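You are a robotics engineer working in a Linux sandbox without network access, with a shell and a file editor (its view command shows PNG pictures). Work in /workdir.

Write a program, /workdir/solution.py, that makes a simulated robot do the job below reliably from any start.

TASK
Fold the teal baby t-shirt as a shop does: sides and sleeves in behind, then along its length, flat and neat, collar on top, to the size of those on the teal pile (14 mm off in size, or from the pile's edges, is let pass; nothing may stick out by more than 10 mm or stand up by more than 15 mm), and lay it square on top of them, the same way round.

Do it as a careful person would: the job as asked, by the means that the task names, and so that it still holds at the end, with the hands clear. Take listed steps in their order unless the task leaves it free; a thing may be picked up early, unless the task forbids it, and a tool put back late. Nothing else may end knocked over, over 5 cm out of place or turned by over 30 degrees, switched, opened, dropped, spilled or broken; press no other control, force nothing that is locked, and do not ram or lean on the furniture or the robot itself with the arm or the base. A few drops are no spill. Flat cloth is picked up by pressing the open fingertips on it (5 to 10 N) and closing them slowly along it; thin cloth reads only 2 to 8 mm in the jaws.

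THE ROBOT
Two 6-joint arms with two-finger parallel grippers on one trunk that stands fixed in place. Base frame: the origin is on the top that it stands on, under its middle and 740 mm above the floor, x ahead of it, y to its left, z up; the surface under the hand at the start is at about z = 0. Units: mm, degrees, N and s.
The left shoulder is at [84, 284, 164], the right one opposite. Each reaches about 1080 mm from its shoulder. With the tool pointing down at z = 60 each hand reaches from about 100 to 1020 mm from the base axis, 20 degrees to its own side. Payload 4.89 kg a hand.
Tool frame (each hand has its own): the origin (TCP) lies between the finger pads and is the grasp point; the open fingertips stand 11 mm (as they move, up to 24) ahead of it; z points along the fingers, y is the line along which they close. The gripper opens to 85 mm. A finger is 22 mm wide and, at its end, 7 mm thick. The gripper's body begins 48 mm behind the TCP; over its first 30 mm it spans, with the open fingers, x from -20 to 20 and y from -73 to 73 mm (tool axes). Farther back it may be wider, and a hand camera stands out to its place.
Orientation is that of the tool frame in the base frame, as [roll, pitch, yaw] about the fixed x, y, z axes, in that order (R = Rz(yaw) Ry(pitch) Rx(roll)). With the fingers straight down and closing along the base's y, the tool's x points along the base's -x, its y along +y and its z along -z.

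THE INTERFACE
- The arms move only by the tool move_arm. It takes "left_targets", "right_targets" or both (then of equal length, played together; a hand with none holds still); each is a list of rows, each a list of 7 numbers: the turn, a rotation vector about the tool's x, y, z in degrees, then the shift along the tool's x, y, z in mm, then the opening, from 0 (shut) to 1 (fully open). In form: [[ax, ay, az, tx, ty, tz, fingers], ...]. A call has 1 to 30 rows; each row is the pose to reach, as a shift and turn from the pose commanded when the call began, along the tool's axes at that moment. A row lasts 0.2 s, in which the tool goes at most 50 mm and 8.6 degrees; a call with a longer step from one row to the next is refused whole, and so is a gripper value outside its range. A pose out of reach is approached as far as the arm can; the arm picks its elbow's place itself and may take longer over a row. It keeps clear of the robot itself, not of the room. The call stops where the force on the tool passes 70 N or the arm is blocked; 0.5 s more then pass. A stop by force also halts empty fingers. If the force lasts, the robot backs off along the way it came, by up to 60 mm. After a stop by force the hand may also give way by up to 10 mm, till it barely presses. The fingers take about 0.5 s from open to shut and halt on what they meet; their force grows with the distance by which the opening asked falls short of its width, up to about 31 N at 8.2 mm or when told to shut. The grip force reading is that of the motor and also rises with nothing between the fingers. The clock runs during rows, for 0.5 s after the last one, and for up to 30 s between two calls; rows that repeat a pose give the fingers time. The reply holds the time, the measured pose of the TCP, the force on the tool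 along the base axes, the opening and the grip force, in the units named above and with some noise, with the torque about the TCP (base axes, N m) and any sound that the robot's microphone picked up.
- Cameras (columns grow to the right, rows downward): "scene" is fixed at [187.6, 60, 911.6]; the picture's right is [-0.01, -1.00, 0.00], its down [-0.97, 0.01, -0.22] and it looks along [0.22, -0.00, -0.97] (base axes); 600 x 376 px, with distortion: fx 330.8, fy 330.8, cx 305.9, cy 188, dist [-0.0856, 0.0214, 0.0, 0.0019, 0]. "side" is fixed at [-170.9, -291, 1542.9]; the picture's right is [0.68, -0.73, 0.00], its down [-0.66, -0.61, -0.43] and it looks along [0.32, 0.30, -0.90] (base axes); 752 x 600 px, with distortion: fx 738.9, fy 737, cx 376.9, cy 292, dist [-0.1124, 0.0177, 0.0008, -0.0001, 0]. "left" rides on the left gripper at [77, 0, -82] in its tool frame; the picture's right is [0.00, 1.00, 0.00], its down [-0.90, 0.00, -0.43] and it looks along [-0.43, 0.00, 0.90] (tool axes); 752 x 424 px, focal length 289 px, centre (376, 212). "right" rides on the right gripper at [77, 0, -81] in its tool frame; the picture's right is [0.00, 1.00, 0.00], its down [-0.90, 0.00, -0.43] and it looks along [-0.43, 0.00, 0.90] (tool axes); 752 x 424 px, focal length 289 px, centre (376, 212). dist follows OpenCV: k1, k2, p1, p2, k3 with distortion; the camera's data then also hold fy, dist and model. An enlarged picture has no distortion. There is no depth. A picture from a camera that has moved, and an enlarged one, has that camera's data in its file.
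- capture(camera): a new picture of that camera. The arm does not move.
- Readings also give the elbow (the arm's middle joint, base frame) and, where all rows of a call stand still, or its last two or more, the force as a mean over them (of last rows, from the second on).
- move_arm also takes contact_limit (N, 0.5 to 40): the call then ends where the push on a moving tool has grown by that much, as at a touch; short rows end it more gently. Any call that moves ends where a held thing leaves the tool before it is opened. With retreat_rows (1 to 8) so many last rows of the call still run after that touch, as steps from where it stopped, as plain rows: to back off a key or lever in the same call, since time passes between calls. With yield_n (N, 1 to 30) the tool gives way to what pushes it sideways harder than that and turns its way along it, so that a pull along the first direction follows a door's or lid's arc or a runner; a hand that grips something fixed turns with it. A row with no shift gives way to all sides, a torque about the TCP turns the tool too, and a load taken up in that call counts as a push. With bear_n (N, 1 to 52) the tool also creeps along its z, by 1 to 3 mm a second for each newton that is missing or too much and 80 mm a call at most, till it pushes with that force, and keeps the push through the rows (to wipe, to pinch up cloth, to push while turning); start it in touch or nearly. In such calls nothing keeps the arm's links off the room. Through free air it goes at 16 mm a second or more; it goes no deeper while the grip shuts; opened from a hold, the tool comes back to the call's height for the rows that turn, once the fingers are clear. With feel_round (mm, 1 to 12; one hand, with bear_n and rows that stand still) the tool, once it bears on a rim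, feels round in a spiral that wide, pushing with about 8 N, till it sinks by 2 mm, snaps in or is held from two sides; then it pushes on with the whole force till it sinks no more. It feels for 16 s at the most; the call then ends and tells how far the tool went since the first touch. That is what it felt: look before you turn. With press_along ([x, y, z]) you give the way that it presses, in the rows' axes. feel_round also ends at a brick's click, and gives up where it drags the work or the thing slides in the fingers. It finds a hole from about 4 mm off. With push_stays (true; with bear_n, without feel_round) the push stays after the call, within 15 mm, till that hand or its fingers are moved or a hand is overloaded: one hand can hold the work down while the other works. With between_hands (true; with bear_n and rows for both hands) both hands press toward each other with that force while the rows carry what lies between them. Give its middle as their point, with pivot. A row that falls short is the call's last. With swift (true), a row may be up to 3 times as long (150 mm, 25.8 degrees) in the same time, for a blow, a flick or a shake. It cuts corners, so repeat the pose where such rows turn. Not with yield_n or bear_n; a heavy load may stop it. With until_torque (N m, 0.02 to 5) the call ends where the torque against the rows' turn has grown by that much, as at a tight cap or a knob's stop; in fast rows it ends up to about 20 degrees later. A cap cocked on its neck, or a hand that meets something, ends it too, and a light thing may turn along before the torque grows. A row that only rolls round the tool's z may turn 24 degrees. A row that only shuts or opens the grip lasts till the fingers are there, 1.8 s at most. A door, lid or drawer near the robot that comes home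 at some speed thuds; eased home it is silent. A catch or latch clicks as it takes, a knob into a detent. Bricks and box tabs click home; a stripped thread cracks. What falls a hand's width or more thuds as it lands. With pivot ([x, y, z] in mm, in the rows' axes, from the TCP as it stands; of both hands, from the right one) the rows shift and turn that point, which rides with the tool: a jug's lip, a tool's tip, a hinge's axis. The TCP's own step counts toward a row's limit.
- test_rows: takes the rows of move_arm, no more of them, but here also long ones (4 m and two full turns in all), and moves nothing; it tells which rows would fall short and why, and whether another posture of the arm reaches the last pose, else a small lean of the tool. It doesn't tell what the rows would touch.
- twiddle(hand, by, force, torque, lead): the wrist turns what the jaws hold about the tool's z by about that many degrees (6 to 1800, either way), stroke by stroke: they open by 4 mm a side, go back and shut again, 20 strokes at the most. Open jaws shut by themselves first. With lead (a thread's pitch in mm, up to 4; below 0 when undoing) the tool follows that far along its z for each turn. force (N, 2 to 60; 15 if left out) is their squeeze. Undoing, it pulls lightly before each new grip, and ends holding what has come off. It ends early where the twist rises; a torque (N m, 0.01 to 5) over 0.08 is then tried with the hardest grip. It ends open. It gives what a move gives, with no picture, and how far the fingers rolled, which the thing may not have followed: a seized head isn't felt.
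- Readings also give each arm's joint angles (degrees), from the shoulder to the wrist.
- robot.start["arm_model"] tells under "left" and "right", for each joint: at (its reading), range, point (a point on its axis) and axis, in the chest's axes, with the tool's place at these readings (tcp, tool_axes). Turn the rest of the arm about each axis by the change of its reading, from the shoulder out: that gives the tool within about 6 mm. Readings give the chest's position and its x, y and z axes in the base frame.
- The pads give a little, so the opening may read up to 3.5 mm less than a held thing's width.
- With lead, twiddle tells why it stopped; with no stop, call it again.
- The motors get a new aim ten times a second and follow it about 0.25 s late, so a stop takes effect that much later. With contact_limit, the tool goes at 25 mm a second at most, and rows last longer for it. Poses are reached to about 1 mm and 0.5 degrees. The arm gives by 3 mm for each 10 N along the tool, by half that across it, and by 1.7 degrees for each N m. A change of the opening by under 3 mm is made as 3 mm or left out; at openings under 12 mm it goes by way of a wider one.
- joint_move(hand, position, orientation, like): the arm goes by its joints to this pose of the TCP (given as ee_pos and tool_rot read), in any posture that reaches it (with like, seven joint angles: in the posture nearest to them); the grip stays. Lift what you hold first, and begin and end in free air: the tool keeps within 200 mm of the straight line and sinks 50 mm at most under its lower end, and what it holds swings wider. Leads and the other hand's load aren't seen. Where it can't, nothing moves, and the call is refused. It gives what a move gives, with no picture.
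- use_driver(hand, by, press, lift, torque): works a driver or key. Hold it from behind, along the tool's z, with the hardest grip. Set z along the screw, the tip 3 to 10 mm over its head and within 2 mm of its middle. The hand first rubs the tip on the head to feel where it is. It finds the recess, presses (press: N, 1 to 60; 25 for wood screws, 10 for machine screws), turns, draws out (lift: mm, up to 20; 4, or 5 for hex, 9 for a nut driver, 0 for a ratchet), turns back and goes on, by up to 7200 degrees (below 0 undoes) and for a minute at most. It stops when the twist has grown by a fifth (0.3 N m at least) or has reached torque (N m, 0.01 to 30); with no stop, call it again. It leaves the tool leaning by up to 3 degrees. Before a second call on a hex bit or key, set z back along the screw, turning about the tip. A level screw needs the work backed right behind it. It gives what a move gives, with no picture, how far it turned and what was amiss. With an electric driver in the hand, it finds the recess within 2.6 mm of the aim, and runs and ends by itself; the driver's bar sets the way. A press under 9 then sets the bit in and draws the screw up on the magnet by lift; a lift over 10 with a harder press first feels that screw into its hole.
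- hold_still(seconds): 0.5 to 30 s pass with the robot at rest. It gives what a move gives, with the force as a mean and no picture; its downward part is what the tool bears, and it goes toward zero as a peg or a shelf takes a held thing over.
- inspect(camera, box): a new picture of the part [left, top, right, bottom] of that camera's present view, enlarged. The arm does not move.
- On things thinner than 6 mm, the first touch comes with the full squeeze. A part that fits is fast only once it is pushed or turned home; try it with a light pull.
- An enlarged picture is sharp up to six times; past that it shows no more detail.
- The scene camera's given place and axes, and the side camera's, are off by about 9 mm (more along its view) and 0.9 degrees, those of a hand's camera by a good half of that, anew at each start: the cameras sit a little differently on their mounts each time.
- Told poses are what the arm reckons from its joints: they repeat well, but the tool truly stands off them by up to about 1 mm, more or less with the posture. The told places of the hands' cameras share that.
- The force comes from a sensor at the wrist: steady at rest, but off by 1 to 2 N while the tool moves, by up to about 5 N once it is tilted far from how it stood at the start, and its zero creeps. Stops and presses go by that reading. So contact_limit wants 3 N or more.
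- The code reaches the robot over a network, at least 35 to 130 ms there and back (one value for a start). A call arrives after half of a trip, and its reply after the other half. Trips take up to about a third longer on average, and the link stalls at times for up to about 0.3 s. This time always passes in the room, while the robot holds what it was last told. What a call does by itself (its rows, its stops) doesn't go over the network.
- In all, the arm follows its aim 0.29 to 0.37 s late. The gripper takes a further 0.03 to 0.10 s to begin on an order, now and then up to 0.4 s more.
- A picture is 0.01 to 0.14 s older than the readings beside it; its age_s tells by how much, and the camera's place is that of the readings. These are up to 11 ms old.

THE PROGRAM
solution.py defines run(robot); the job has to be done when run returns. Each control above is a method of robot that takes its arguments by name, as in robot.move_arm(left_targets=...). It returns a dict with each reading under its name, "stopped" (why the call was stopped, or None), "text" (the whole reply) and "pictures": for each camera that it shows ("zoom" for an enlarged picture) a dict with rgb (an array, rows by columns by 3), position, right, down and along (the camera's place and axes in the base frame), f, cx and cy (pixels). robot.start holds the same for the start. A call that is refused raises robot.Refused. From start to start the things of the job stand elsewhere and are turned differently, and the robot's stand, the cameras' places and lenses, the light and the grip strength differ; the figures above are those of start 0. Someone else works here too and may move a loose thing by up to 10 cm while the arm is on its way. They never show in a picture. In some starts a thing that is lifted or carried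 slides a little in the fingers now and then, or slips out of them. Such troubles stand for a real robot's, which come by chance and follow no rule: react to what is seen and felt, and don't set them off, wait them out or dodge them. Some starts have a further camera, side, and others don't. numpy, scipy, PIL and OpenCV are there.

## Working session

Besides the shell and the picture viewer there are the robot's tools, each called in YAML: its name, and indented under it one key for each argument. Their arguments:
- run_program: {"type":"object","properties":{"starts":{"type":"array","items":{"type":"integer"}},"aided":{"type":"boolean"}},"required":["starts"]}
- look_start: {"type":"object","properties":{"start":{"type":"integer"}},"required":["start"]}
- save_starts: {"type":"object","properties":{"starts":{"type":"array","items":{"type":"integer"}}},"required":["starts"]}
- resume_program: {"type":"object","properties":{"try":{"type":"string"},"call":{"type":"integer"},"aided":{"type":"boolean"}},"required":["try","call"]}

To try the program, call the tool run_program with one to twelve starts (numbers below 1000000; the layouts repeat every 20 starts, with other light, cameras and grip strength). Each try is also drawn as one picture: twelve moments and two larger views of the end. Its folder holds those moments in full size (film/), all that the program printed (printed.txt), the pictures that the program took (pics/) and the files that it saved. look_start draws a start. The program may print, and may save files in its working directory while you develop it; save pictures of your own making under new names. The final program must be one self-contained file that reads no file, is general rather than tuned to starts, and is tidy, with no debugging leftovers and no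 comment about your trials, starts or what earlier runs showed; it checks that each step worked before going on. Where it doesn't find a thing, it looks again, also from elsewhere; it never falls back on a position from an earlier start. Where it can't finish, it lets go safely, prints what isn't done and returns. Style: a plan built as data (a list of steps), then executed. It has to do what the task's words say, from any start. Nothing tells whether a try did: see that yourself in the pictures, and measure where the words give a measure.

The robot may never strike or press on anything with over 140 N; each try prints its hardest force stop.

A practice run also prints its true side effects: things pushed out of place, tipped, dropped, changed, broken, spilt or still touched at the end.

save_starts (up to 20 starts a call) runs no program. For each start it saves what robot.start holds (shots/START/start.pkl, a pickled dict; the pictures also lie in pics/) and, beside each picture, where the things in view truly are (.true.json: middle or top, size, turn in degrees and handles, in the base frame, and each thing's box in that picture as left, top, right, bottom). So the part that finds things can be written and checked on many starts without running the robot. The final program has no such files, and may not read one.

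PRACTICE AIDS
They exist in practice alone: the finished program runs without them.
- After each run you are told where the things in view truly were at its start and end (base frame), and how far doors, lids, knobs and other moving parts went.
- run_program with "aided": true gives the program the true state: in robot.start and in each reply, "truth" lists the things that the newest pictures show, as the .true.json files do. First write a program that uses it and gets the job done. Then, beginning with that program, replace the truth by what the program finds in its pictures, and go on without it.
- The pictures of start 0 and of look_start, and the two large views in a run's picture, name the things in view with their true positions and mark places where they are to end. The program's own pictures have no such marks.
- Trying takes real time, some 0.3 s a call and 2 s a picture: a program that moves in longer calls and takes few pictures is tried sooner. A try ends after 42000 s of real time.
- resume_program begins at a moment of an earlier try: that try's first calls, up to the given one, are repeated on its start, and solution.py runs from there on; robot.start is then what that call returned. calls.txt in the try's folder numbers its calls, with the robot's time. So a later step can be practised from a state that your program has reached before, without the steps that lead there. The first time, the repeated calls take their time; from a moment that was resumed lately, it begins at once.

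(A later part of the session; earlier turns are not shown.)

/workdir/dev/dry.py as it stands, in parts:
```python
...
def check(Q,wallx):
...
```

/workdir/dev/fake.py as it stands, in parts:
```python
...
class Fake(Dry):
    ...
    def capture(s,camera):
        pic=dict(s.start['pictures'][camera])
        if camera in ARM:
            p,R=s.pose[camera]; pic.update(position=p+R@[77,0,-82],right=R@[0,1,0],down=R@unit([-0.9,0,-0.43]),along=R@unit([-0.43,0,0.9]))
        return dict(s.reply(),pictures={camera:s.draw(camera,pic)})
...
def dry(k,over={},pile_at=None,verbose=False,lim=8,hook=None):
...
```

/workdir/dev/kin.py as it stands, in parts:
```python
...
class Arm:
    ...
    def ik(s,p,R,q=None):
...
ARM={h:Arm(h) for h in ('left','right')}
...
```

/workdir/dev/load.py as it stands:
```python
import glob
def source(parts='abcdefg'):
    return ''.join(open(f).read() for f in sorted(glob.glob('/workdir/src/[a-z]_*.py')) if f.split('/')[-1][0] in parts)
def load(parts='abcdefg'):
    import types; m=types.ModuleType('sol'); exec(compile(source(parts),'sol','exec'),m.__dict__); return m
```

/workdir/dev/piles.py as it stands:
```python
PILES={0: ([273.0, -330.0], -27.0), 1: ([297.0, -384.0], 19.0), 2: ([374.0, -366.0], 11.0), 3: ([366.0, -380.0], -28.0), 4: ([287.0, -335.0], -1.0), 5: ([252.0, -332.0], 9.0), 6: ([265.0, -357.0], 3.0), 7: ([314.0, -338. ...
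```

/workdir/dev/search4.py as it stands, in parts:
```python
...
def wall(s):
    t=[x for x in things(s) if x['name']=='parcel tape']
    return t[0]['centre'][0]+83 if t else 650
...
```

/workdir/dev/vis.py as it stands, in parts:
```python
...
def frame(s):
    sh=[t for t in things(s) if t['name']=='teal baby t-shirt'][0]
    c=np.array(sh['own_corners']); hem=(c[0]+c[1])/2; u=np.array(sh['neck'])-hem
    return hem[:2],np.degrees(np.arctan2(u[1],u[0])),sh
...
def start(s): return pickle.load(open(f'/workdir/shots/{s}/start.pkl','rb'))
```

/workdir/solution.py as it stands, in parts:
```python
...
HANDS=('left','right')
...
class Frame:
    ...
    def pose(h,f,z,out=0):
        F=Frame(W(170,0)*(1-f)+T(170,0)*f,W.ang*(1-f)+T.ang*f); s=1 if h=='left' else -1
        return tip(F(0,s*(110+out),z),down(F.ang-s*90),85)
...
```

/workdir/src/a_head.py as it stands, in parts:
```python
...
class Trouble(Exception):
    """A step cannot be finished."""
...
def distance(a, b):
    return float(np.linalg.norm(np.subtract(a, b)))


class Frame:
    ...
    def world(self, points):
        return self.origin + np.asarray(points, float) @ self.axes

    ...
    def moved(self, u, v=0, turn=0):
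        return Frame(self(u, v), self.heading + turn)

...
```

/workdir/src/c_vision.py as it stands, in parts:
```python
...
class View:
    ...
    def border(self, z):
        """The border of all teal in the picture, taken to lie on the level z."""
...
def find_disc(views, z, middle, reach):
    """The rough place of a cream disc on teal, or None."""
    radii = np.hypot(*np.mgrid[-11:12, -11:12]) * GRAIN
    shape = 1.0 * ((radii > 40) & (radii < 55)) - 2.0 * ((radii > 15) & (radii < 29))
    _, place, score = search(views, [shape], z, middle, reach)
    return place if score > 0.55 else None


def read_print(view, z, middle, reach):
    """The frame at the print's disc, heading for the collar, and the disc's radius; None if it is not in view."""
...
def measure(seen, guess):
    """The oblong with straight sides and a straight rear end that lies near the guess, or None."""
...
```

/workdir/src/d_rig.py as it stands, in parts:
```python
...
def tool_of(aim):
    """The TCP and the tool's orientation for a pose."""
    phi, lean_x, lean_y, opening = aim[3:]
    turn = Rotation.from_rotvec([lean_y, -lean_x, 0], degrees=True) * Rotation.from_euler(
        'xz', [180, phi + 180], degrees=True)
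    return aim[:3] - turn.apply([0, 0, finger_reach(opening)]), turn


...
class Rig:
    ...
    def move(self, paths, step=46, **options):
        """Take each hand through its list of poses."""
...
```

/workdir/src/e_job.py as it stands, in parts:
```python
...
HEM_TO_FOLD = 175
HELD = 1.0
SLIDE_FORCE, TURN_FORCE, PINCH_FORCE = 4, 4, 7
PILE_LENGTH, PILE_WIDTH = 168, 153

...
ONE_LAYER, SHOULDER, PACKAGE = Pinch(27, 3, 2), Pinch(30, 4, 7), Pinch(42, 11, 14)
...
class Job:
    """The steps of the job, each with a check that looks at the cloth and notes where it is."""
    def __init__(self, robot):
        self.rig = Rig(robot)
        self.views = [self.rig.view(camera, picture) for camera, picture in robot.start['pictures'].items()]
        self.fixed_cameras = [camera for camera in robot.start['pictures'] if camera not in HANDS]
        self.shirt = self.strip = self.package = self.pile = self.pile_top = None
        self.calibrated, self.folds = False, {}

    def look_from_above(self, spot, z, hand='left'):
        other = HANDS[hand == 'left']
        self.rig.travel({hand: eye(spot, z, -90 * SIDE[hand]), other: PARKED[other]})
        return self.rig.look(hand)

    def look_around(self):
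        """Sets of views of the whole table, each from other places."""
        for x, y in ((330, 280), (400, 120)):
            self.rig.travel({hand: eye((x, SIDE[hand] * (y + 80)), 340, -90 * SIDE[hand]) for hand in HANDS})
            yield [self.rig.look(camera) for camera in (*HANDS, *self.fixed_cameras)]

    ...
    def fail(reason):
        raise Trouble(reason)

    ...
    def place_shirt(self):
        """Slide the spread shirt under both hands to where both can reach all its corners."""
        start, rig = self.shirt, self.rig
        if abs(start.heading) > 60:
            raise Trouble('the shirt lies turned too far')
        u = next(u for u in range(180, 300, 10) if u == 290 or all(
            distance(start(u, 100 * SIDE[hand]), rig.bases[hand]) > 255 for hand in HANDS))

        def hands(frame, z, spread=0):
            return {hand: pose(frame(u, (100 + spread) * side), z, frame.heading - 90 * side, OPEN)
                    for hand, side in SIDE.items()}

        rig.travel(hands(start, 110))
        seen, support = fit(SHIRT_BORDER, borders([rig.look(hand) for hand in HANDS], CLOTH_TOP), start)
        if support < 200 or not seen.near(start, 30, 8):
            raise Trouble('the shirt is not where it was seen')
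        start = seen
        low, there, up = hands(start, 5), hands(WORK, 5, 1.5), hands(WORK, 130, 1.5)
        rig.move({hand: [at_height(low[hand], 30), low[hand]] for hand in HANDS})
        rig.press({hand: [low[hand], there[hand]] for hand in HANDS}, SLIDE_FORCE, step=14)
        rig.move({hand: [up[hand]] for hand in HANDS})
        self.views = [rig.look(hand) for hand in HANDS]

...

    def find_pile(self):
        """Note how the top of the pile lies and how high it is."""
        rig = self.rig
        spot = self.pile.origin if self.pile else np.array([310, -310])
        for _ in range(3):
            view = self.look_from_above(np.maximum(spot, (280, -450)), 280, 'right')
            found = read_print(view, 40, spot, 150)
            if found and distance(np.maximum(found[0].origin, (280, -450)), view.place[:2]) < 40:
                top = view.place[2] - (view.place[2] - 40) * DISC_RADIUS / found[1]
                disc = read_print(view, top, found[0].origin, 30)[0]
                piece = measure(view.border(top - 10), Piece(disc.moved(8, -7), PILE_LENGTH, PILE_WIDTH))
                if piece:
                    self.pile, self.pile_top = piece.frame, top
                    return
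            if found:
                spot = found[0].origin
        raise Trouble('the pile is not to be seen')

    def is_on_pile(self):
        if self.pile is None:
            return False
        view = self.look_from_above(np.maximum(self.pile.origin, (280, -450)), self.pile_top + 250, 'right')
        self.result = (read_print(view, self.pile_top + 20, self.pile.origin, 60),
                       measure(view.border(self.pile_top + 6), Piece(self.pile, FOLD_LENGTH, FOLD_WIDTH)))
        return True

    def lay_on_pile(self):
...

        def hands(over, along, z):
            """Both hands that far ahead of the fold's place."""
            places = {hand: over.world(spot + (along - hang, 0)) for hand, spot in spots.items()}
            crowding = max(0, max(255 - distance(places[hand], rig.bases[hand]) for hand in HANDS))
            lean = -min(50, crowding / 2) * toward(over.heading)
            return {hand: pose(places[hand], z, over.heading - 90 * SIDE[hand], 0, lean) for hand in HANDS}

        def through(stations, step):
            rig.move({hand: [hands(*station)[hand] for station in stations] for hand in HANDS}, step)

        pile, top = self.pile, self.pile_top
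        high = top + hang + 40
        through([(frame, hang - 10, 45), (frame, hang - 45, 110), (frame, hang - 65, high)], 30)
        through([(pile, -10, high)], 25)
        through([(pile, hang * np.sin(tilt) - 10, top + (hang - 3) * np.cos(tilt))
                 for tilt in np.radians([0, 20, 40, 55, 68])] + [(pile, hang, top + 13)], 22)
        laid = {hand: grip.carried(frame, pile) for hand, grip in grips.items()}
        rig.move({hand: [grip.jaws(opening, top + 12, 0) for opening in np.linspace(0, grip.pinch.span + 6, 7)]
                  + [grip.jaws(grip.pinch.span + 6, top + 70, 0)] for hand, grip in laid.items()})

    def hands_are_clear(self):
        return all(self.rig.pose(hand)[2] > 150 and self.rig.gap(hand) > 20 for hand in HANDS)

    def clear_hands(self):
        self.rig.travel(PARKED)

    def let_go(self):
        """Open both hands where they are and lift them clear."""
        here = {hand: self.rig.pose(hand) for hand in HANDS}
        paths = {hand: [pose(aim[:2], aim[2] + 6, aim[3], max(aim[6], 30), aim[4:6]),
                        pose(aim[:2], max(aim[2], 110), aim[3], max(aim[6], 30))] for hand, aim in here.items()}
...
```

```bash
cd /workdir/dev; grep -l "test_rows" *.py ../runs/*/solution.py | head; grep -h -i -A3 "fall short\|falls short" ../runs/*/printed.txt ../runs/*/log.txt 2>/dev/null | head -20; cat > s7.py <<'EOF'
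import sys
from dry import *
from load import load
from piles import PILES
S=load()
def clr(P,along,z,lean,k,hang=130,splay=0):
    Q={}
    for h,sd in S.SIDE.items():
        l=np.array(lean,float)+(0,sd*splay)
        a=S.pose(P(-88+along,sd*64),z,P.heading-90*sd,0,-(l@P.axes)); p,R=S.tool_of(a); R=R.as_matrix()
        q0=ARM[h].at.copy(); hd=np.degrees(np.arctan2(p[1]-ARM[h].pt[0][1],p[0]-60+3*lean[0])); q0[0]=(-hd-18) if h=='left' else hd-18
        q0[5]=((q0[0]+a[3] if h=='left' else q0[0]-a[3])+180)%360-180
        q,ok=ARM[h].ik(p,R,q0)
        if not ok: return (-999,h)
        Q[h]=q
    return check(Q,wall(k))
if __name__=='__main__':
  for k in map(int,sys.argv[1:]):
    P=S.Frame(*PILES[k]); print(k,PILES[k])
    for lx in (0,20,40,55,70):
        print('  ',lx,' '.join(f'{str(clr(P,-5,170,(lx,ly),k)):28s}' for ly in (0,15,30,45)))
EOF
python s7.py 0 5 11 13 6 1 3 17
```

```text
0 ([273.0, -330.0], -27.0)
   0 (-999, 'right')              (29, 'rfing-shoulder')       (27, 'Lw3-Rw2')              (7, 'Lw3-Rw2')              
   20 (-33, 'rfing-shoulder')      (13, 'rfing-shoulder')       (28, 'Lw3-Rw2')              (8, 'Lw3-Rw2')              
   40 (-24, 'rfing-shoulder')      (6, 'rfing-shoulder')        (26, 'rfing-shoulder')       (14, 'Lw3-Rw2')             
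   55 (-21, 'rfing-shoulder')      (3, 'rfing-shoulder')        (20, 'rfing-shoulder')       (19, 'Lw3-Rw2')             
   70 (-999, 'left')               (0, 'rfing-shoulder')        (15, 'rfing-shoulder')       (24, 'Lw3-Rw2')             
5 ([252.0, -332.0], 9.0)
   0 (-999, 'right')              (-999, 'right')              (13, 'rkn-base')             (7, 'Lw3-Rw2')              
   20 (-61, 'Lfing-Rshoulder')     (-18, 'Lfing-Rshoulder')     (27, 'Lw3-Rw2')              (8, 'Lw3-Rw2')              
   40 (-33, 'Lfing-Rshoulder')     (1, 'Lfing-Rshoulder')       (30, 'Lw3-Rw2')              (14, 'Lw3-Rw2')             
   55 (-20, 'Lfing-Rshoulder')     (7, 'Lfing-Rshoulder')       (30, 'Lfing-Rshoulder')      (19, 'Lw3-Rw2')             
   70 (-13, 'Lfing-Rshoulder')     (9, 'Lfing-Rshoulder')       (28, 'Lfing-Rshoulder')      (24, 'Lw3-Rw2')             
11 ([189.0, -210.0], -11.0)
   0 (-2, 'relbow-rwall')         (-37, 'relbow-rwall')        (12, 'relbow-rwall')         (7, 'Lw3-Rw2')              
   20 (-27, 'rfing-shoulder')      (26, 'rfing-shoulder')       (28, 'Lw3-Rw2')              (8, 'Lw3-Rw3')              
   40 (-44, 'rfing-shoulder')      (-1, 'rfing-shoulder')       (28, 'rfing-shoulder')       (14, 'Lw3-Rw2')             
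   55 (-48, 'rfing-shoulder')      (-13, 'rfing-shoulder')      (14, 'rfing-shoulder')       (19, 'Lw3-Rw2')             
   70 (-51, 'rfing-shoulder')      (-21, 'rfing-shoulder')      (3, 'rfing-shoulder')        (22, 'rfing-shoulder')      
13 ([241.0, -269.0], -11.0)
   0 (-999, 'right')              (34, 'rfing-shoulder')       (27, 'Lw3-Rw2')              (7, 'Lw3-Rw2')              
   20 (-28, 'rfing-shoulder')      (17, 'rfing-shoulder')       (28, 'Lw3-Rw2')              (9, 'Lw3-Rw2')              
   40 (-21, 'rfing-shoulder')      (9, 'rfing-shoulder')        (30, 'Lw3-Rw2')              (14, 'Lw3-Rw2')             
   55 (-18, 'rfing-shoulder')      (6, 'rfing-shoulder')        (24, 'rfing-shoulder')       (19, 'Lw3-Rw2')             
   70 (-17, 'rfing-shoulder')      (3, 'rfing-shoulder')        (18, 'rfing-shoulder')       (24, 'Lw3-Rw2')             
6 ([265.0, -357.0], 3.0)
   0 (-999, 'right')              (-999, 'right')              (15, 'rkn-base')             (7, 'Lw3-Rw2')              
   20 (-61, 'Lfing-Rshoulder')     (-15, 'Lfing-Rshoulder')     (27, 'Lw3-Rw2')              (8, 'Lw3-Rw2')              
   40 (-29, 'Lfing-Rshoulder')     (5, 'Lfing-Rshoulder')       (30, 'Lw3-Rw2')              (14, 'Lw3-Rw2')             
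   55 (-15, 'Lfing-Rshoulder')     (11, 'Lfing-Rshoulder')      (32, 'Lw3-Rw2')              (19, 'Lw3-Rw2')             
   70 (-8, 'Lfing-Rshoulder')      (13, 'Lfing-Rshoulder')      (31, 'Lfing-Rshoulder')      (24, 'Lw3-Rw2')             
1 ([297.0, -384.0], 19.0)
   0 (-999, 'right')              (-81, 'relbow-pole')         (-30, 'Lw3-Rw1')             (-9, 'Lcam-Rshoulder')      
   20 (-10, 'Lfing-Rshoulder')     (2, 'Lw3-Rw2')               (8, 'Lw3-Rw2')               (2, 'Lw3-Rw2')              
   40 (20, 'Lfing-Rshoulder')      (24, 'Lw3-Rw2')              (21, 'Lw3-Rw2')              (11, 'Lw3-Rw2')             
   55 (31, 'Lfing-Rshoulder')      (33, 'Lw3-Rw2')              (28, 'Lw3-Rw2')              (17, 'Lw3-Rw2')             
   70 (37, 'Lfing-Rshoulder')      (39, 'Lw3-Rw2')              (33, 'Lw3-Rw2')              (21, 'rcam-fore')           
3 ([366.0, -380.0], -28.0)
   0 (43, 'Lw2-Rw2')              (40, 'Lw2-Rw3')              (27, 'Lw3-Rw2')              (7, 'Lw3-Rw2')              
   20 (44, 'Lw2-Rw2')              (40, 'Lw2-Rw3')              (28, 'Lw3-Rw2')              (8, 'Lw3-Rw2')              
   40 (-999, 'left')               (40, 'Lw2-Rw3')              (30, 'Lw3-Rw2')              (14, 'Lw3-Rw2')             
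   55 (-999, 'left')               (-999, 'left')               (32, 'Lw3-Rw2')              (19, 'Lw3-Rw2')             
   70 (-999, 'left')               (-999, 'left')               (-999, 'left')               (-999, 'left')              
17 ([320.0, -308.0], 29.0)
   0 (-31, 'Lw3-Rw2')             (-9, 'Lw3-Rw1')              (6, 'Lw3-Rw2')               (3, 'Lw3-Rw2')              
   20 (9, 'Lw3-Rw2')               (18, 'Lw3-Rw2')              (18, 'Lw3-Rw2')              (6, 'Lw3-Rw2')              
   40 (28, 'Lw3-Rw2')              (31, 'Lw3-Rw2')              (25, 'Lw3-Rw2')              (12, 'Lw3-Rw2')             
   55 (37, 'Lw2-Rw2')              (36, 'Lw3-Rw2')              (30, 'Lw3-Rw2')              (18, 'Lw3-Rw2')             
   70 (42, 'Lw2-Rw2')              (40, 'Lw3-Rw2')              (34, 'Lw3-Rw2')              (24, 'Lw3-Rw2')             
```

```bash
cd /workdir/dev; cat > s8.py <<'EOF'
import sys,itertools
from s7 import *
def worst(along,z,lean,splay,ks=range(20)):
    r=[(clr(S.Frame(*PILES[k]),along,z,lean,k,splay=splay),k) for k in ks]
    return sorted(r)[:2]
st={'a':(-5,170),'b':(50,155),'c':(100,110),'d':(130,53),'e':(150,110)}
for n in sys.argv[1]:
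    res=[]
    G=itertools.product((25,35,45),(22,28,34),(0,6)) if n in 'ab' else itertools.product((0,10,20),(0,10,20),(0,8))
    for lx,ly,sp in G:
        res.append((worst(*st[n],(lx,ly),sp,(0,1,2,3,4,5,6,9,11,13,14,15,17)),lx,ly,sp))
    print(n)
    for r in sorted(res,reverse=True)[:8]: print('   ',r)
EOF
export OMP_NUM_THREADS=1 OPENBLAS_NUM_THREADS=1; python s8.py ab > /tmp/o1 & python s8.py cde > /tmp/o2; wait; cat /tmp/o1 /tmp/o2
```

```text
a
    ([((26, 'rfing-shoulder'), 0), ((27, 'Lfing-Rshoulder'), 5)], 35, 34, 6)
    ([((22, 'Lw3-Rw2'), 1), ((24, 'Lw3-Rw2'), 17)], 45, 34, 0)
    ([((20, 'rfing-shoulder'), 11), ((22, 'rfing-shoulder'), 0)], 45, 34, 6)
    ([((20, 'rfing-shoulder'), 11), ((22, 'rfing-shoulder'), 0)], 45, 28, 0)
    ([((19, 'Lw3-Rw2'), 1), ((25, 'Lw3-Rw2'), 17)], 35, 28, 0)
    ([((17, 'Lw3-Rw2'), 1), ((21, 'Lw3-Rw2'), 17)], 35, 34, 0)
    ([((15, 'Lfing-Rshoulder'), 5), ((18, 'Lfing-Rshoulder'), 6)], 35, 22, 0)
    ([((14, 'Lfing-Rshoulder'), 5), ((17, 'Lfing-Rshoulder'), 6)], 35, 28, 6)
b
    ([((60, 'Lgrip-Rw3'), 0), ((60, 'Lgrip-Rw3'), 1)], 25, 28, 6)
    ([((54, 'Lgrip-Rw3'), 0), ((54, 'Lgrip-Rw3'), 1)], 25, 34, 6)
    ([((52, 'rfing-shoulder'), 11), ((54, 'lw1-wall'), 14)], 35, 28, 6)
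    ([((50, 'rfing-shoulder'), 11), ((54, 'Lfing-Rshoulder'), 5)], 25, 22, 6)
    ([((46, 'lw1-wall'), 14), ((54, 'Lgrip-Rw3'), 0)], 35, 34, 6)
    ([((42, 'rfing-shoulder'), 11), ((58, 'rfing-shoulder'), 0)], 35, 22, 6)
    ([((26, 'Lw3-Rw2'), 1), ((30, 'Lw3-Rw2'), 17)], 35, 22, 0)
    ([((23, 'Lw3-Rw2'), 1), ((27, 'Lw3-Rw2'), 17)], 35, 28, 0)
c
    ([((68, 'lshoulder-lwall'), 0), ((68, 'lshoulder-lwall'), 1)], 20, 20, 8)
    ([((58, 'Lkn-Rshoulder'), 5), ((60, 'Lkn-Rshoulder'), 6)], 10, 20, 8)
    ([((51, 'rkn-shoulder'), 11), ((54, 'rw1-rwall'), 3)], 20, 10, 8)
    ([((33, 'Lkn-Rshoulder'), 5), ((36, 'Lkn-Rshoulder'), 6)], 10, 10, 8)
    ([((29, 'Lkn-Rshoulder'), 5), ((32, 'Lkn-Rshoulder'), 1)], 0, 20, 8)
    ([((23, 'Lw3-Rw2'), 1), ((28, 'Lw3-Rw2'), 17)], 20, 20, 0)
    ([((22, 'Lw2-Rw2'), 1), ((29, 'Lw2-Rw2'), 17)], 20, 10, 0)
    ([((18, 'rkn-shoulder'), 11), ((34, 'rw1-rwall'), 3)], 20, 0, 8)
d
    ([((52, 'lelbow-pole'), 1), ((59, 'rkn-parcel'), 2)], 0, 20, 8)
    ([((47, 'rkn-parcel'), 2), ((64, 'lelbow-pole'), 1)], 10, 20, 8)
    ([((41, 'rkn-parcel'), 2), ((58, 'lelbow-pole'), 1)], 10, 10, 8)
    ([((39, 'Lkn-Rshoulder'), 5), ((42, 'Lkn-Rshoulder'), 6)], 0, 10, 8)
    ([((37, 'rkn-parcel'), 2), ((53, 'lw1-wall'), 14)], 20, 20, 8)
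    ([((30, 'rkn-parcel'), 2), ((40, 'rw1-rwall'), 3)], 20, 10, 8)
    ([((25, 'Lw3-Rw2'), 1), ((31, 'Lw2-Rw2'), 17)], 20, 10, 0)
    ([((25, 'Lw3-Rw2'), 1), ((29, 'Lw3-Rw2'), 17)], 20, 20, 0)
e
    ([((54, 'rfing-parcel'), 2), ((68, 'Lw3-Rw1'), 1)], 0, 20, 8)
    ([((53, 'rfing-parcel'), 2), ((62, 'lelbow-pole'), 1)], 0, 10, 8)
    ([((52, 'rfing-parcel'), 2), ((68, 'lshoulder-lwall'), 0)], 10, 20, 8)
    ([((52, 'rfing-parcel'), 2), ((54, 'rw1-rwall'), 3)], 10, 10, 8)
    ([((37, 'lw1-wall'), 14), ((47, 'rw3-wall'), 9)], 20, 20, 8)
    ([((34, 'rw1-rwall'), 3), ((47, 'rw3-wall'), 9)], 10, 0, 8)
    ([((26, 'Lw3-Rw2'), 1), ((30, 'Lw3-Rw2'), 17)], 20, 20, 0)
    ([((23, 'Lw3-Rw2'), 1), ((28, 'Lw3-Rw2'), 17)], 10, 20, 0)
```

```bash
cd /workdir/src; python - <<'EOF'
s=open('e_job.py').read()
i=s.index("        def hands(over, along, z):"); j=s.index("    def hands_are_clear")
s=s[:i]+'''        def through(stations, step):
            """Stations: over which frame, how far ahead of the fold's place, how high, the lean and the opening."""
            rig.move({hand: [pose(over.world(spots[hand] + (along - hang + opening / 2, 0)), z, over.heading - 90 * side,
                                  opening, -(np.array(lean) + (0, 5 * side)) @ over.axes)
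                             for over, along, z, lean, opening in stations] for hand, side in SIDE.items()}, step)

        pile, top, wide = self.pile, self.pile_top, PACKAGE.span + 6
        high, back, down = top + hang + 40, np.array([38, 32]), np.array([8, 10])
        through([(frame, hang - 10, 45, (0, 0), 0), (frame, hang - 45, 110, (0, 0), 0),
                 (frame, hang - 65, high, (8, 0), 0)], 30)
        through([(pile, 70, high, (25, 28), 0)], 25)
        self.over_pile()
        through([(pile, -DRAG, high - 20, back, 0)]
                + [(pile, hang * np.sin(tilt) - DRAG, top + (hang - 3) * np.cos(tilt), back + (down - back) * f, 0)
                   for tilt, f in zip(np.radians([0, 20, 40, 55, 68]), (0, 0.1, 0.4, 0.65, 0.85))]
                + [(pile, hang, top + 14, down, 0)], 20)
        through([(pile, hang, top + 14 + opening / 14, down, opening) for opening in np.linspace(0, wide, 7)[1:]]
                + [(pile, hang, top + 75, down, wide)], 30)

    def over_pile(self):
        pass

'''+s[j:]
s=s.replace("HELD = 1.0\n","HELD = 1.0\nDRAG = 6\n")
i=s.index("    def find_pile(self):"); j=s.index("    def is_on_pile")
s=s[:i]+'''    def look_at_pile(self, spot):
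        return self.look_from_above(self.within_reach(spot), 280, 'right')

    def within_reach(self, spot):
        """The nearest place to the spot over which the right hand's camera can stand."""
        base = self.rig.bases['right']
        return np.array([max(spot[0], base[0] + 220), max(spot[1], base[1] - 30)])

    def find_pile(self):
        """Note how the top of the pile lies and how high it is."""
        around, spot = self.look_around(), self.pile_spot
        for _ in range(5):
            if spot is None:
                spot = find_disc(next(around, None) or self.fail('the pile is not to be seen'), 40, TABLE_MIDDLE, TABLE_REACH)
                continue
            view = self.look_at_pile(spot)
            found = read_print(view, 40, spot, 150)
            if found and distance(self.within_reach(found[0].origin), view.place[:2]) < 50:
                top = view.place[2] - (view.place[2] - 40) * DISC_RADIUS / found[1]
                disc = read_print(view, top, found[0].origin, 30)[0]
                piece = measure(view.border(top - 10), Piece(disc.moved(8, -7), PILE_LENGTH, PILE_WIDTH))
                if piece:
                    self.pile, self.pile_top, self.pile_spot = piece.frame, top, piece.frame.origin
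                    return
            spot = found[0].origin if found else None
        raise Trouble('the pile is not to be seen')

'''+s[j:]
s=s.replace("self.look_from_above(np.maximum(self.pile.origin, (280, -450)), self.pile_top + 250, 'right')","self.look_at_pile(self.pile.origin)")
s=s.replace("        self.calibrated, self.folds = False, {}\n","        self.calibrated, self.folds = False, {}\n        self.pile_spot = find_disc(self.views, 40, TABLE_MIDDLE, TABLE_REACH)\n")
open('e_job.py','w').write(s)
EOF
cd ../dev; export OMP_NUM_THREADS=1 OPENBLAS_NUM_THREADS=1; python fake.py 0 1 2 3 4 5 6 7 8 9 2>&1 | grep -v '^The' > /tmp/o1 & python fake.py 10 11 12 13 14 15 16 17 18 19 2>&1 | grep -v '^The' > /tmp/o2; wait; cat /tmp/o1 /tmp/o2
```

```text
0 650.0 118 []
1 650.0 120 [(0, 'travel/place_shirt', -11, 'rw2-shelf', '1/16')]
2 650.0 119 [(0, 'travel/place_shirt', -9, 'rw2-shelf', '1/15')]
3 750.0 120 [(0, 'travel/place_shirt', 4, 'rw3-shelf', '1/15')]
4 600.0 120 [(0, 'travel/place_shirt', 0, 'lw1-lwall', '1/14')]
5 650.0 118 []
6 650.0 118 [(0, 'travel/place_shirt', 3, 'lw3-shelf', '1/14')]
7 750.0 119 [(0, 'travel/place_shirt', 1, 'rw3-shelf', '1/16')]
8 650.0 118 [(0, 'travel/place_shirt', 3, 'lw1-lwall', '1/15')]
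9 650.0 117 [(0, 'travel/place_shirt', -10, 'rw3-shelf', '1/14')]
10 650.0 119 [(0, 'travel/place_shirt', -6, 'lelbow-lwall', '15/15')]
11 650.0 117 [(0, 'travel/place_shirt', -5, 'lw2-shelf', '1/15')]
12 750.0 120 [(0, 'travel/place_shirt', 3, 'rw2-shelf', '1/14')]
13 700.0 117 []
14 700.0 119 []
15 750.0 119 [(0, 'travel/place_shirt', -9, 'lw3-shelf', '1/14')]
16 700.0 117 []
17 650.0 118 []
18 650.0 119 [(0, 'travel/place_shirt', -10, 'lw3-shelf', '1/16')]
19 650.0 117 [(0, 'travel/place_shirt', -11, 'lw3-shelf', '1/16')]
```

```bash
cd /workdir/src; sed -i 's/rig.bases\[hand\]) > 255 for hand/rig.bases[hand]) > 280 for hand/; s/rig.travel(hands(start, 110))/rig.travel(hands(start, 90))/' e_job.py; cd ../dev; python fake.py 10 4 8; cat > debug.py <<'EOF'


# ================= development only =================
import inspect as _insp, pickle as _pk, time as _time
_LOG = open('log.txt', 'a'); _N = [0]; _T0 = _time.time(); _REC = []
def _note(*a): print(*a, file=_LOG, flush=True)
def _fmt(x):
    if isinstance(x, Frame): return f'F({x.origin[0]:.1f},{x.origin[1]:.1f},{x.heading:.1f})'
    if isinstance(x, Border): return f'B{len(x)}'
    if isinstance(x, np.ndarray): return str(np.round(x, 2).tolist()) if x.size < 12 else 'array'
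    if isinstance(x, (float, np.floating)): return f'{x:.1f}'
    if isinstance(x, dict): return '{' + ', '.join(f'{k}: {_fmt(v)}' for k, v in x.items()) + '}'
    if isinstance(x, (tuple, list)): return '(' + ', '.join(map(_fmt, x)) + ')'
    return str(x) if isinstance(x, (str, int, bool, type(None), np.integer, np.bool_)) else type(x).__name__
def _tag():
    skip = ('move', 'carry_out', 'run', '_run', '_tag', 'look', 'call', 'wrapped', 'travel', 'look_from_above', '<module>')
    return '.'.join([f.function for f in _insp.stack(0) if f.frame.f_globals is globals() and f.function not in skip][:2][::-1])
def _truth(rep):
    t = rep.get('truth') or []
    t = t['things'] if isinstance(t, dict) else t
    return [{k: v for k, v in x.items() if k != 'box'} for x in t if 't-shirt' in x['name']]
class _Proxy:
    def __init__(s, r): s._r = r; s.start = r.start; s.Refused = r.Refused; s.label = None
    def __getattr__(s, name):
        def call(**kw):
            tag = s.label or _tag(); rep = getattr(s._r, name)(**kw); _N[0] += 1
            rec = {k: v for k, v in rep.items() if k not in ('pictures', 'truth')}; rec['truth'] = _truth(rep)
            if name in ('capture', 'inspect'):
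                cam = kw['camera']; pic = rep['pictures'].get(cam) or rep['pictures']['zoom']; f = f'my_{_N[0]:03d}_{tag}_{cam}.png'
                cv2.imwrite(f, np.asarray(pic['rgb'])[:, :, ::-1]); rec['pic'] = {k: v for k, v in pic.items() if k != 'rgb'}; rec['file'] = f
                rec['errors'] = dict(_JOB[0].rig.camera_errors) if _JOB else None
                _note(f'<{_N[0]} {tag} {cam}>', rec['truth'] if cam == 'left' or 'pile' in tag else '')
            elif name == 'move_arm':
                _note(f"[{_N[0]} {tag}] t={rep.get('t')} wall={_time.time() - _T0:.0f} rows={len(kw.get('left_targets') or kw.get('right_targets'))} stop={rep.get('stopped')}")
                for h in HANDS:
                    if h + '_targets' in kw:
                        _note('    ', h[0], rep[h + '_ee_pos'], rep[h + '_tool_rot'], 'F', rep[h + '_wrist_force'], 'w', rep[h + '_grip_width'], 'q', rep[h + '_joint angles'])
            else: _note(f'[{_N[0]} {tag} {name}]', rep.get('text'))
            _REC.append((name, tag, kw, rec)); _pk.dump(_REC, open('calls.pkl', 'wb'))
            return rep
        return call
_JOB = []
def _wrap(owner, name):
    f = owner[name] if isinstance(owner, dict) else getattr(owner, name)
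    def wrapped(*a, **kw):
        try: r = f(*a, **kw)
        except Exception as e:
            _note('  !!', name, repr(e)); raise
        _note('  ->', name, _fmt(r)); return r
    if isinstance(owner, dict): owner[name] = wrapped
    else: setattr(owner, name, wrapped)
for _n in ('fit', 'measure', 'read_print', 'camera_error', 'find_flat_shirt', 'take', 'fold', 'carry_out'): _wrap(globals(), _n)
_init = Job.__init__
def _init2(self, robot): _init(self, robot); _JOB[:] = [self]
Job.__init__ = _init2
def _snap(label, *cams):
    r = _JOB[0].rig.robot; r.label = label
    for c in cams: r.capture(camera=c)
    r.label = None
def _over(self): _snap('over', 'left', 'right')
Job.over_pile = _over
_run = run
def _layout(robot):
    return int(np.argmin([np.linalg.norm(np.r_[robot.start['left_ee_pos'], robot.start['right_ee_pos']] - k) for k in _LAYOUTS]))
def run(robot):
    _note('start', robot.start['left_ee_pos'], robot.start['right_ee_pos'], _truth(robot.start))
    _pk.dump({k: v for k, v in robot.start.items()}, open('start.pkl', 'wb'))
    _vary(robot)
    try: _run(_Proxy(robot))
    except Exception:
        import traceback; _note(traceback.format_exc()); print(traceback.format_exc()[-400:])
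    j = _JOB[0]; _note('end', _fmt({k: v for k, v in vars(j).items()}))
def _vary(robot): pass
EOF
cat > build.py <<'EOF'
"""build.py [variant file]: development build; build.py final: the plain program"""
import sys
from load import source
src=source()
if sys.argv[1:]!=['final']:
    src+=open('/workdir/dev/debug.py').read()
    for f in sys.argv[1:]: src+=open(f).read()
open('/workdir/solution.py','w').write(src); compile(src,'s','exec'); print(len(src.split('\n')),'lines')
EOF
cat > v8.py <<'EOF'
def _vary(robot):
    global TURN_FORCE
    k = int(abs(robot.start['pictures']['scene']['position'][0]) * 10) % 3
    TURN_FORCE = (3, 5, 8)[k]; _note('variant', TURN_FORCE)
EOF
python build.py v8.py; mkdir -p /tmp/w && cd /tmp/w && rm -f * && cat > /tmp/w/t.py <<'EOF'
import sys; sys.path.insert(0,'/workdir/dev')
import load,fake
load.source=lambda p=None:open('/workdir/solution.py').read()
R,bad=fake.dry(0); print(bad)
EOF
python t.py; tail -20 log.txt | cut -c1-300; ls | head -50
```

```text
The shirt lies folded on the pile.
10 650.0 120 [(0, 'travel/place_shirt', 1, 'lelbow-lwall', '15/15')]
The shirt lies folded on the pile.
4 600.0 120 [(0, 'travel/place_shirt', 0, 'lw1-lwall', '1/14')]
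The shirt lies folded on the pile.
8 650.0 118 [(0, 'travel/place_shirt', 3, 'lw1-lwall', '1/15')]
957 lines
The shirt lies folded on the pile.
[]
[66 lay_on_pile.through] t=108.49999999999996 wall=18 rows=14 stop=None
     l [np.float64(299.6889208352636), np.float64(-257.40794917241317), np.float64(228.0118252150036)] [np.float64(-151.97000147487225), np.float64(31.811848398368582), np.float64(71.11102037811247)] F [0, 0, 0] w 2.5 q [np.float64(46.97722099290019), np.float64(32.34051793959784), np.float64(70.661
     r [np.float64(239.5906725368614), np.float64(-374.9084569441163), np.float64(229.9130847048759)] [np.float64(153.62585263264748), np.float64(-22.229466261153544), np.float64(-111.75498299708815)] F [0, 0, 0] w 2.5 q [np.float64(-10.003967334156691), np.float64(-25.173297906738764), np.float64(1
<67 over left> []
<68 over right> 
[69 lay_on_pile.through] t=112.59999999999995 wall=18 rows=18 stop=None
     l [np.float64(344.2683961309352), np.float64(-287.39963287272496), np.float64(77.3389781814299)] [np.float64(-171.8128508360835), np.float64(14.949941658810499), np.float64(64.04984038837182)] F [0, 0, 0] w 2.5 q [np.float64(52.53127743302422), np.float64(41.96389839554748), np.float64(73.69487
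     r [np.float64(283.70341218198746), np.float64(-405.26253607358245), np.float64(78.0630669737144)] [np.float64(171.97970990251704), np.float64(-4.983720178711778), np.float64(-116.67657811461065)] F [0, 0, 0] w 2.5 q [np.float64(-26.57148346729776), np.float64(-28.945358112498095), np.float64(15
[70 lay_on_pile.through] t=114.69999999999995 wall=18 rows=8 stop=None
     l [np.float64(364.7573689593897), np.float64(-298.92621968010565), np.float64(134.7886967749173)] [np.float64(-171.81285083608347), np.float64(14.949941658810511), np.float64(64.0498403883718)] F [0, 0, 0] w 48.0 q [np.float64(51.83245748124004), np.float64(41.63451723894911), np.float64(65.202
     r [np.float64(304.476364582197), np.float64(-416.22089385421225), np.float64(135.40077808214508)] [np.float64(171.97970990251704), np.float64(-4.983720178711803), np.float64(-116.67657811461068)] F [0, 0, 0] w 48.0 q [np.float64(-26.687602377261882), np.float64(-30.10842074212675), np.float64(1
[71 is_on_pile.look_at_pile] t=118.39999999999995 wall=19 rows=16 stop=None
     l [np.float64(330.0000000000001), np.float64(300.0000000000007), np.float64(211.0)] [np.float64(179.99999999999997), np.float64(2.5444437451708134e-14), np.float64(134.99999999999997)] F [0, 0, 0] w 85.0 q [np.float64(-3.010898117730154), np.float64(-31.442982148299215), np.float64(132.25198029
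     r [np.float64(279.7319999999999), np.float64(-272.61018451368545), np.float64(183.27787714293152)] [np.float64(180.0), np.float64(-12.499999999999986), np.float64(-90.00000000000001)] F [0, 0, 0] w 85.0 q [np.float64(15.489376214417456), np.float64(-29.931873316568968), np.float64(135.756940665
<72 is_on_pile.look_at_pile right> []
  -> read_print (F(269.6,-328.1,-27.1), 35.0)
  -> measure (F(273.0,-329.9,-27.1), 179.3, 159.2)
  -> carry_out None
  -> carry_out None
end {rig: Rig, views: None, fixed_cameras: (scene, side), shirt: F(176.3,41.5,5.6), strip: (F(354.8,59.1,5.6), 357.3, 157.6), package: (F(335.0,24.9,-0.0), 178.2, 158.3), pile: F(273.1,-330.0,-27.0), pile_top: 40.4, calibrated: True, folds: {1: 78.2, -1: 78.7}, pile_spot: [273.1, -330.04], seen: B10
calls.pkl
log.txt
my_002_place_shirt_left.png
my_003_place_shirt_right.png
my_008_place_shirt_left.png
my_009_place_shirt_right.png
my_011_true_cameras_right.png
my_013_true_cameras_right.png
my_015_true_cameras_right.png
my_017_true_cameras_left.png
my_019_true_cameras_left.png
my_021_true_cameras_left.png
my_023_fold_side.take_left.png
my_024_fold_side.take_right.png
my_031_side_is_in_left.png
my_033_fold_side.take_left.png
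my_034_fold_side.take_right.png
my_041_side_is_in_left.png
my_043_halve.take_left.png
my_044_halve.take_right.png
my_051_is_halved.find_package_left.png
my_056_turn_round.find_package_left.png
my_058_find_pile.look_at_pile_right.png
my_060_lay_on_pile.take_left.png
my_061_lay_on_pile.take_right.png
my_067_over_left.png
my_068_over_right.png
my_072_is_on_pile.look_at_pile_right.png
start.pkl
t.py
```

```bash
cd /workdir/src; ls -la; sed -i 's/rig.bases\[hand\]) > 280 for hand/rig.bases[hand]) > 295 for hand/; s/rig.travel(hands(start, 90))/rig.travel(hands(start, 80))/' e_job.py; cd ../dev; export OMP_NUM_THREADS=1 OPENBLAS_NUM_THREADS=1; python fake.py 10 4 | grep -v ^The; python build.py v8.py; ls /workdir/runs | tail -3
```

```text
total 60
drwxr-xr-x 2 agent agent  4096 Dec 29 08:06 .
drwxr-xr-x 9 agent agent  4096 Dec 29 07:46 ..
-rw-r--r-- 1 agent agent  4017 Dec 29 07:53 a_head.py
-rw-r--r-- 1 agent agent   448 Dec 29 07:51 b_model.py
-rw-r--r-- 1 agent agent 11697 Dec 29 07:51 c_vision.py
-rw-r--r-- 1 agent agent  6503 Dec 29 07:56 d_rig.py
-rw-r--r-- 1 agent agent 17675 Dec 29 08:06 e_job.py
-rw-r--r-- 1 agent agent  1569 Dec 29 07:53 f_plan.py
10 650.0 120 [(0, 'travel/place_shirt', 1, 'rw3-shelf', '1/15')]
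4 600.0 120 [(0, 'travel/place_shirt', 0, 'lw1-lwall', '1/14')]
957 lines
007_start55
007_start75
007_start95
```

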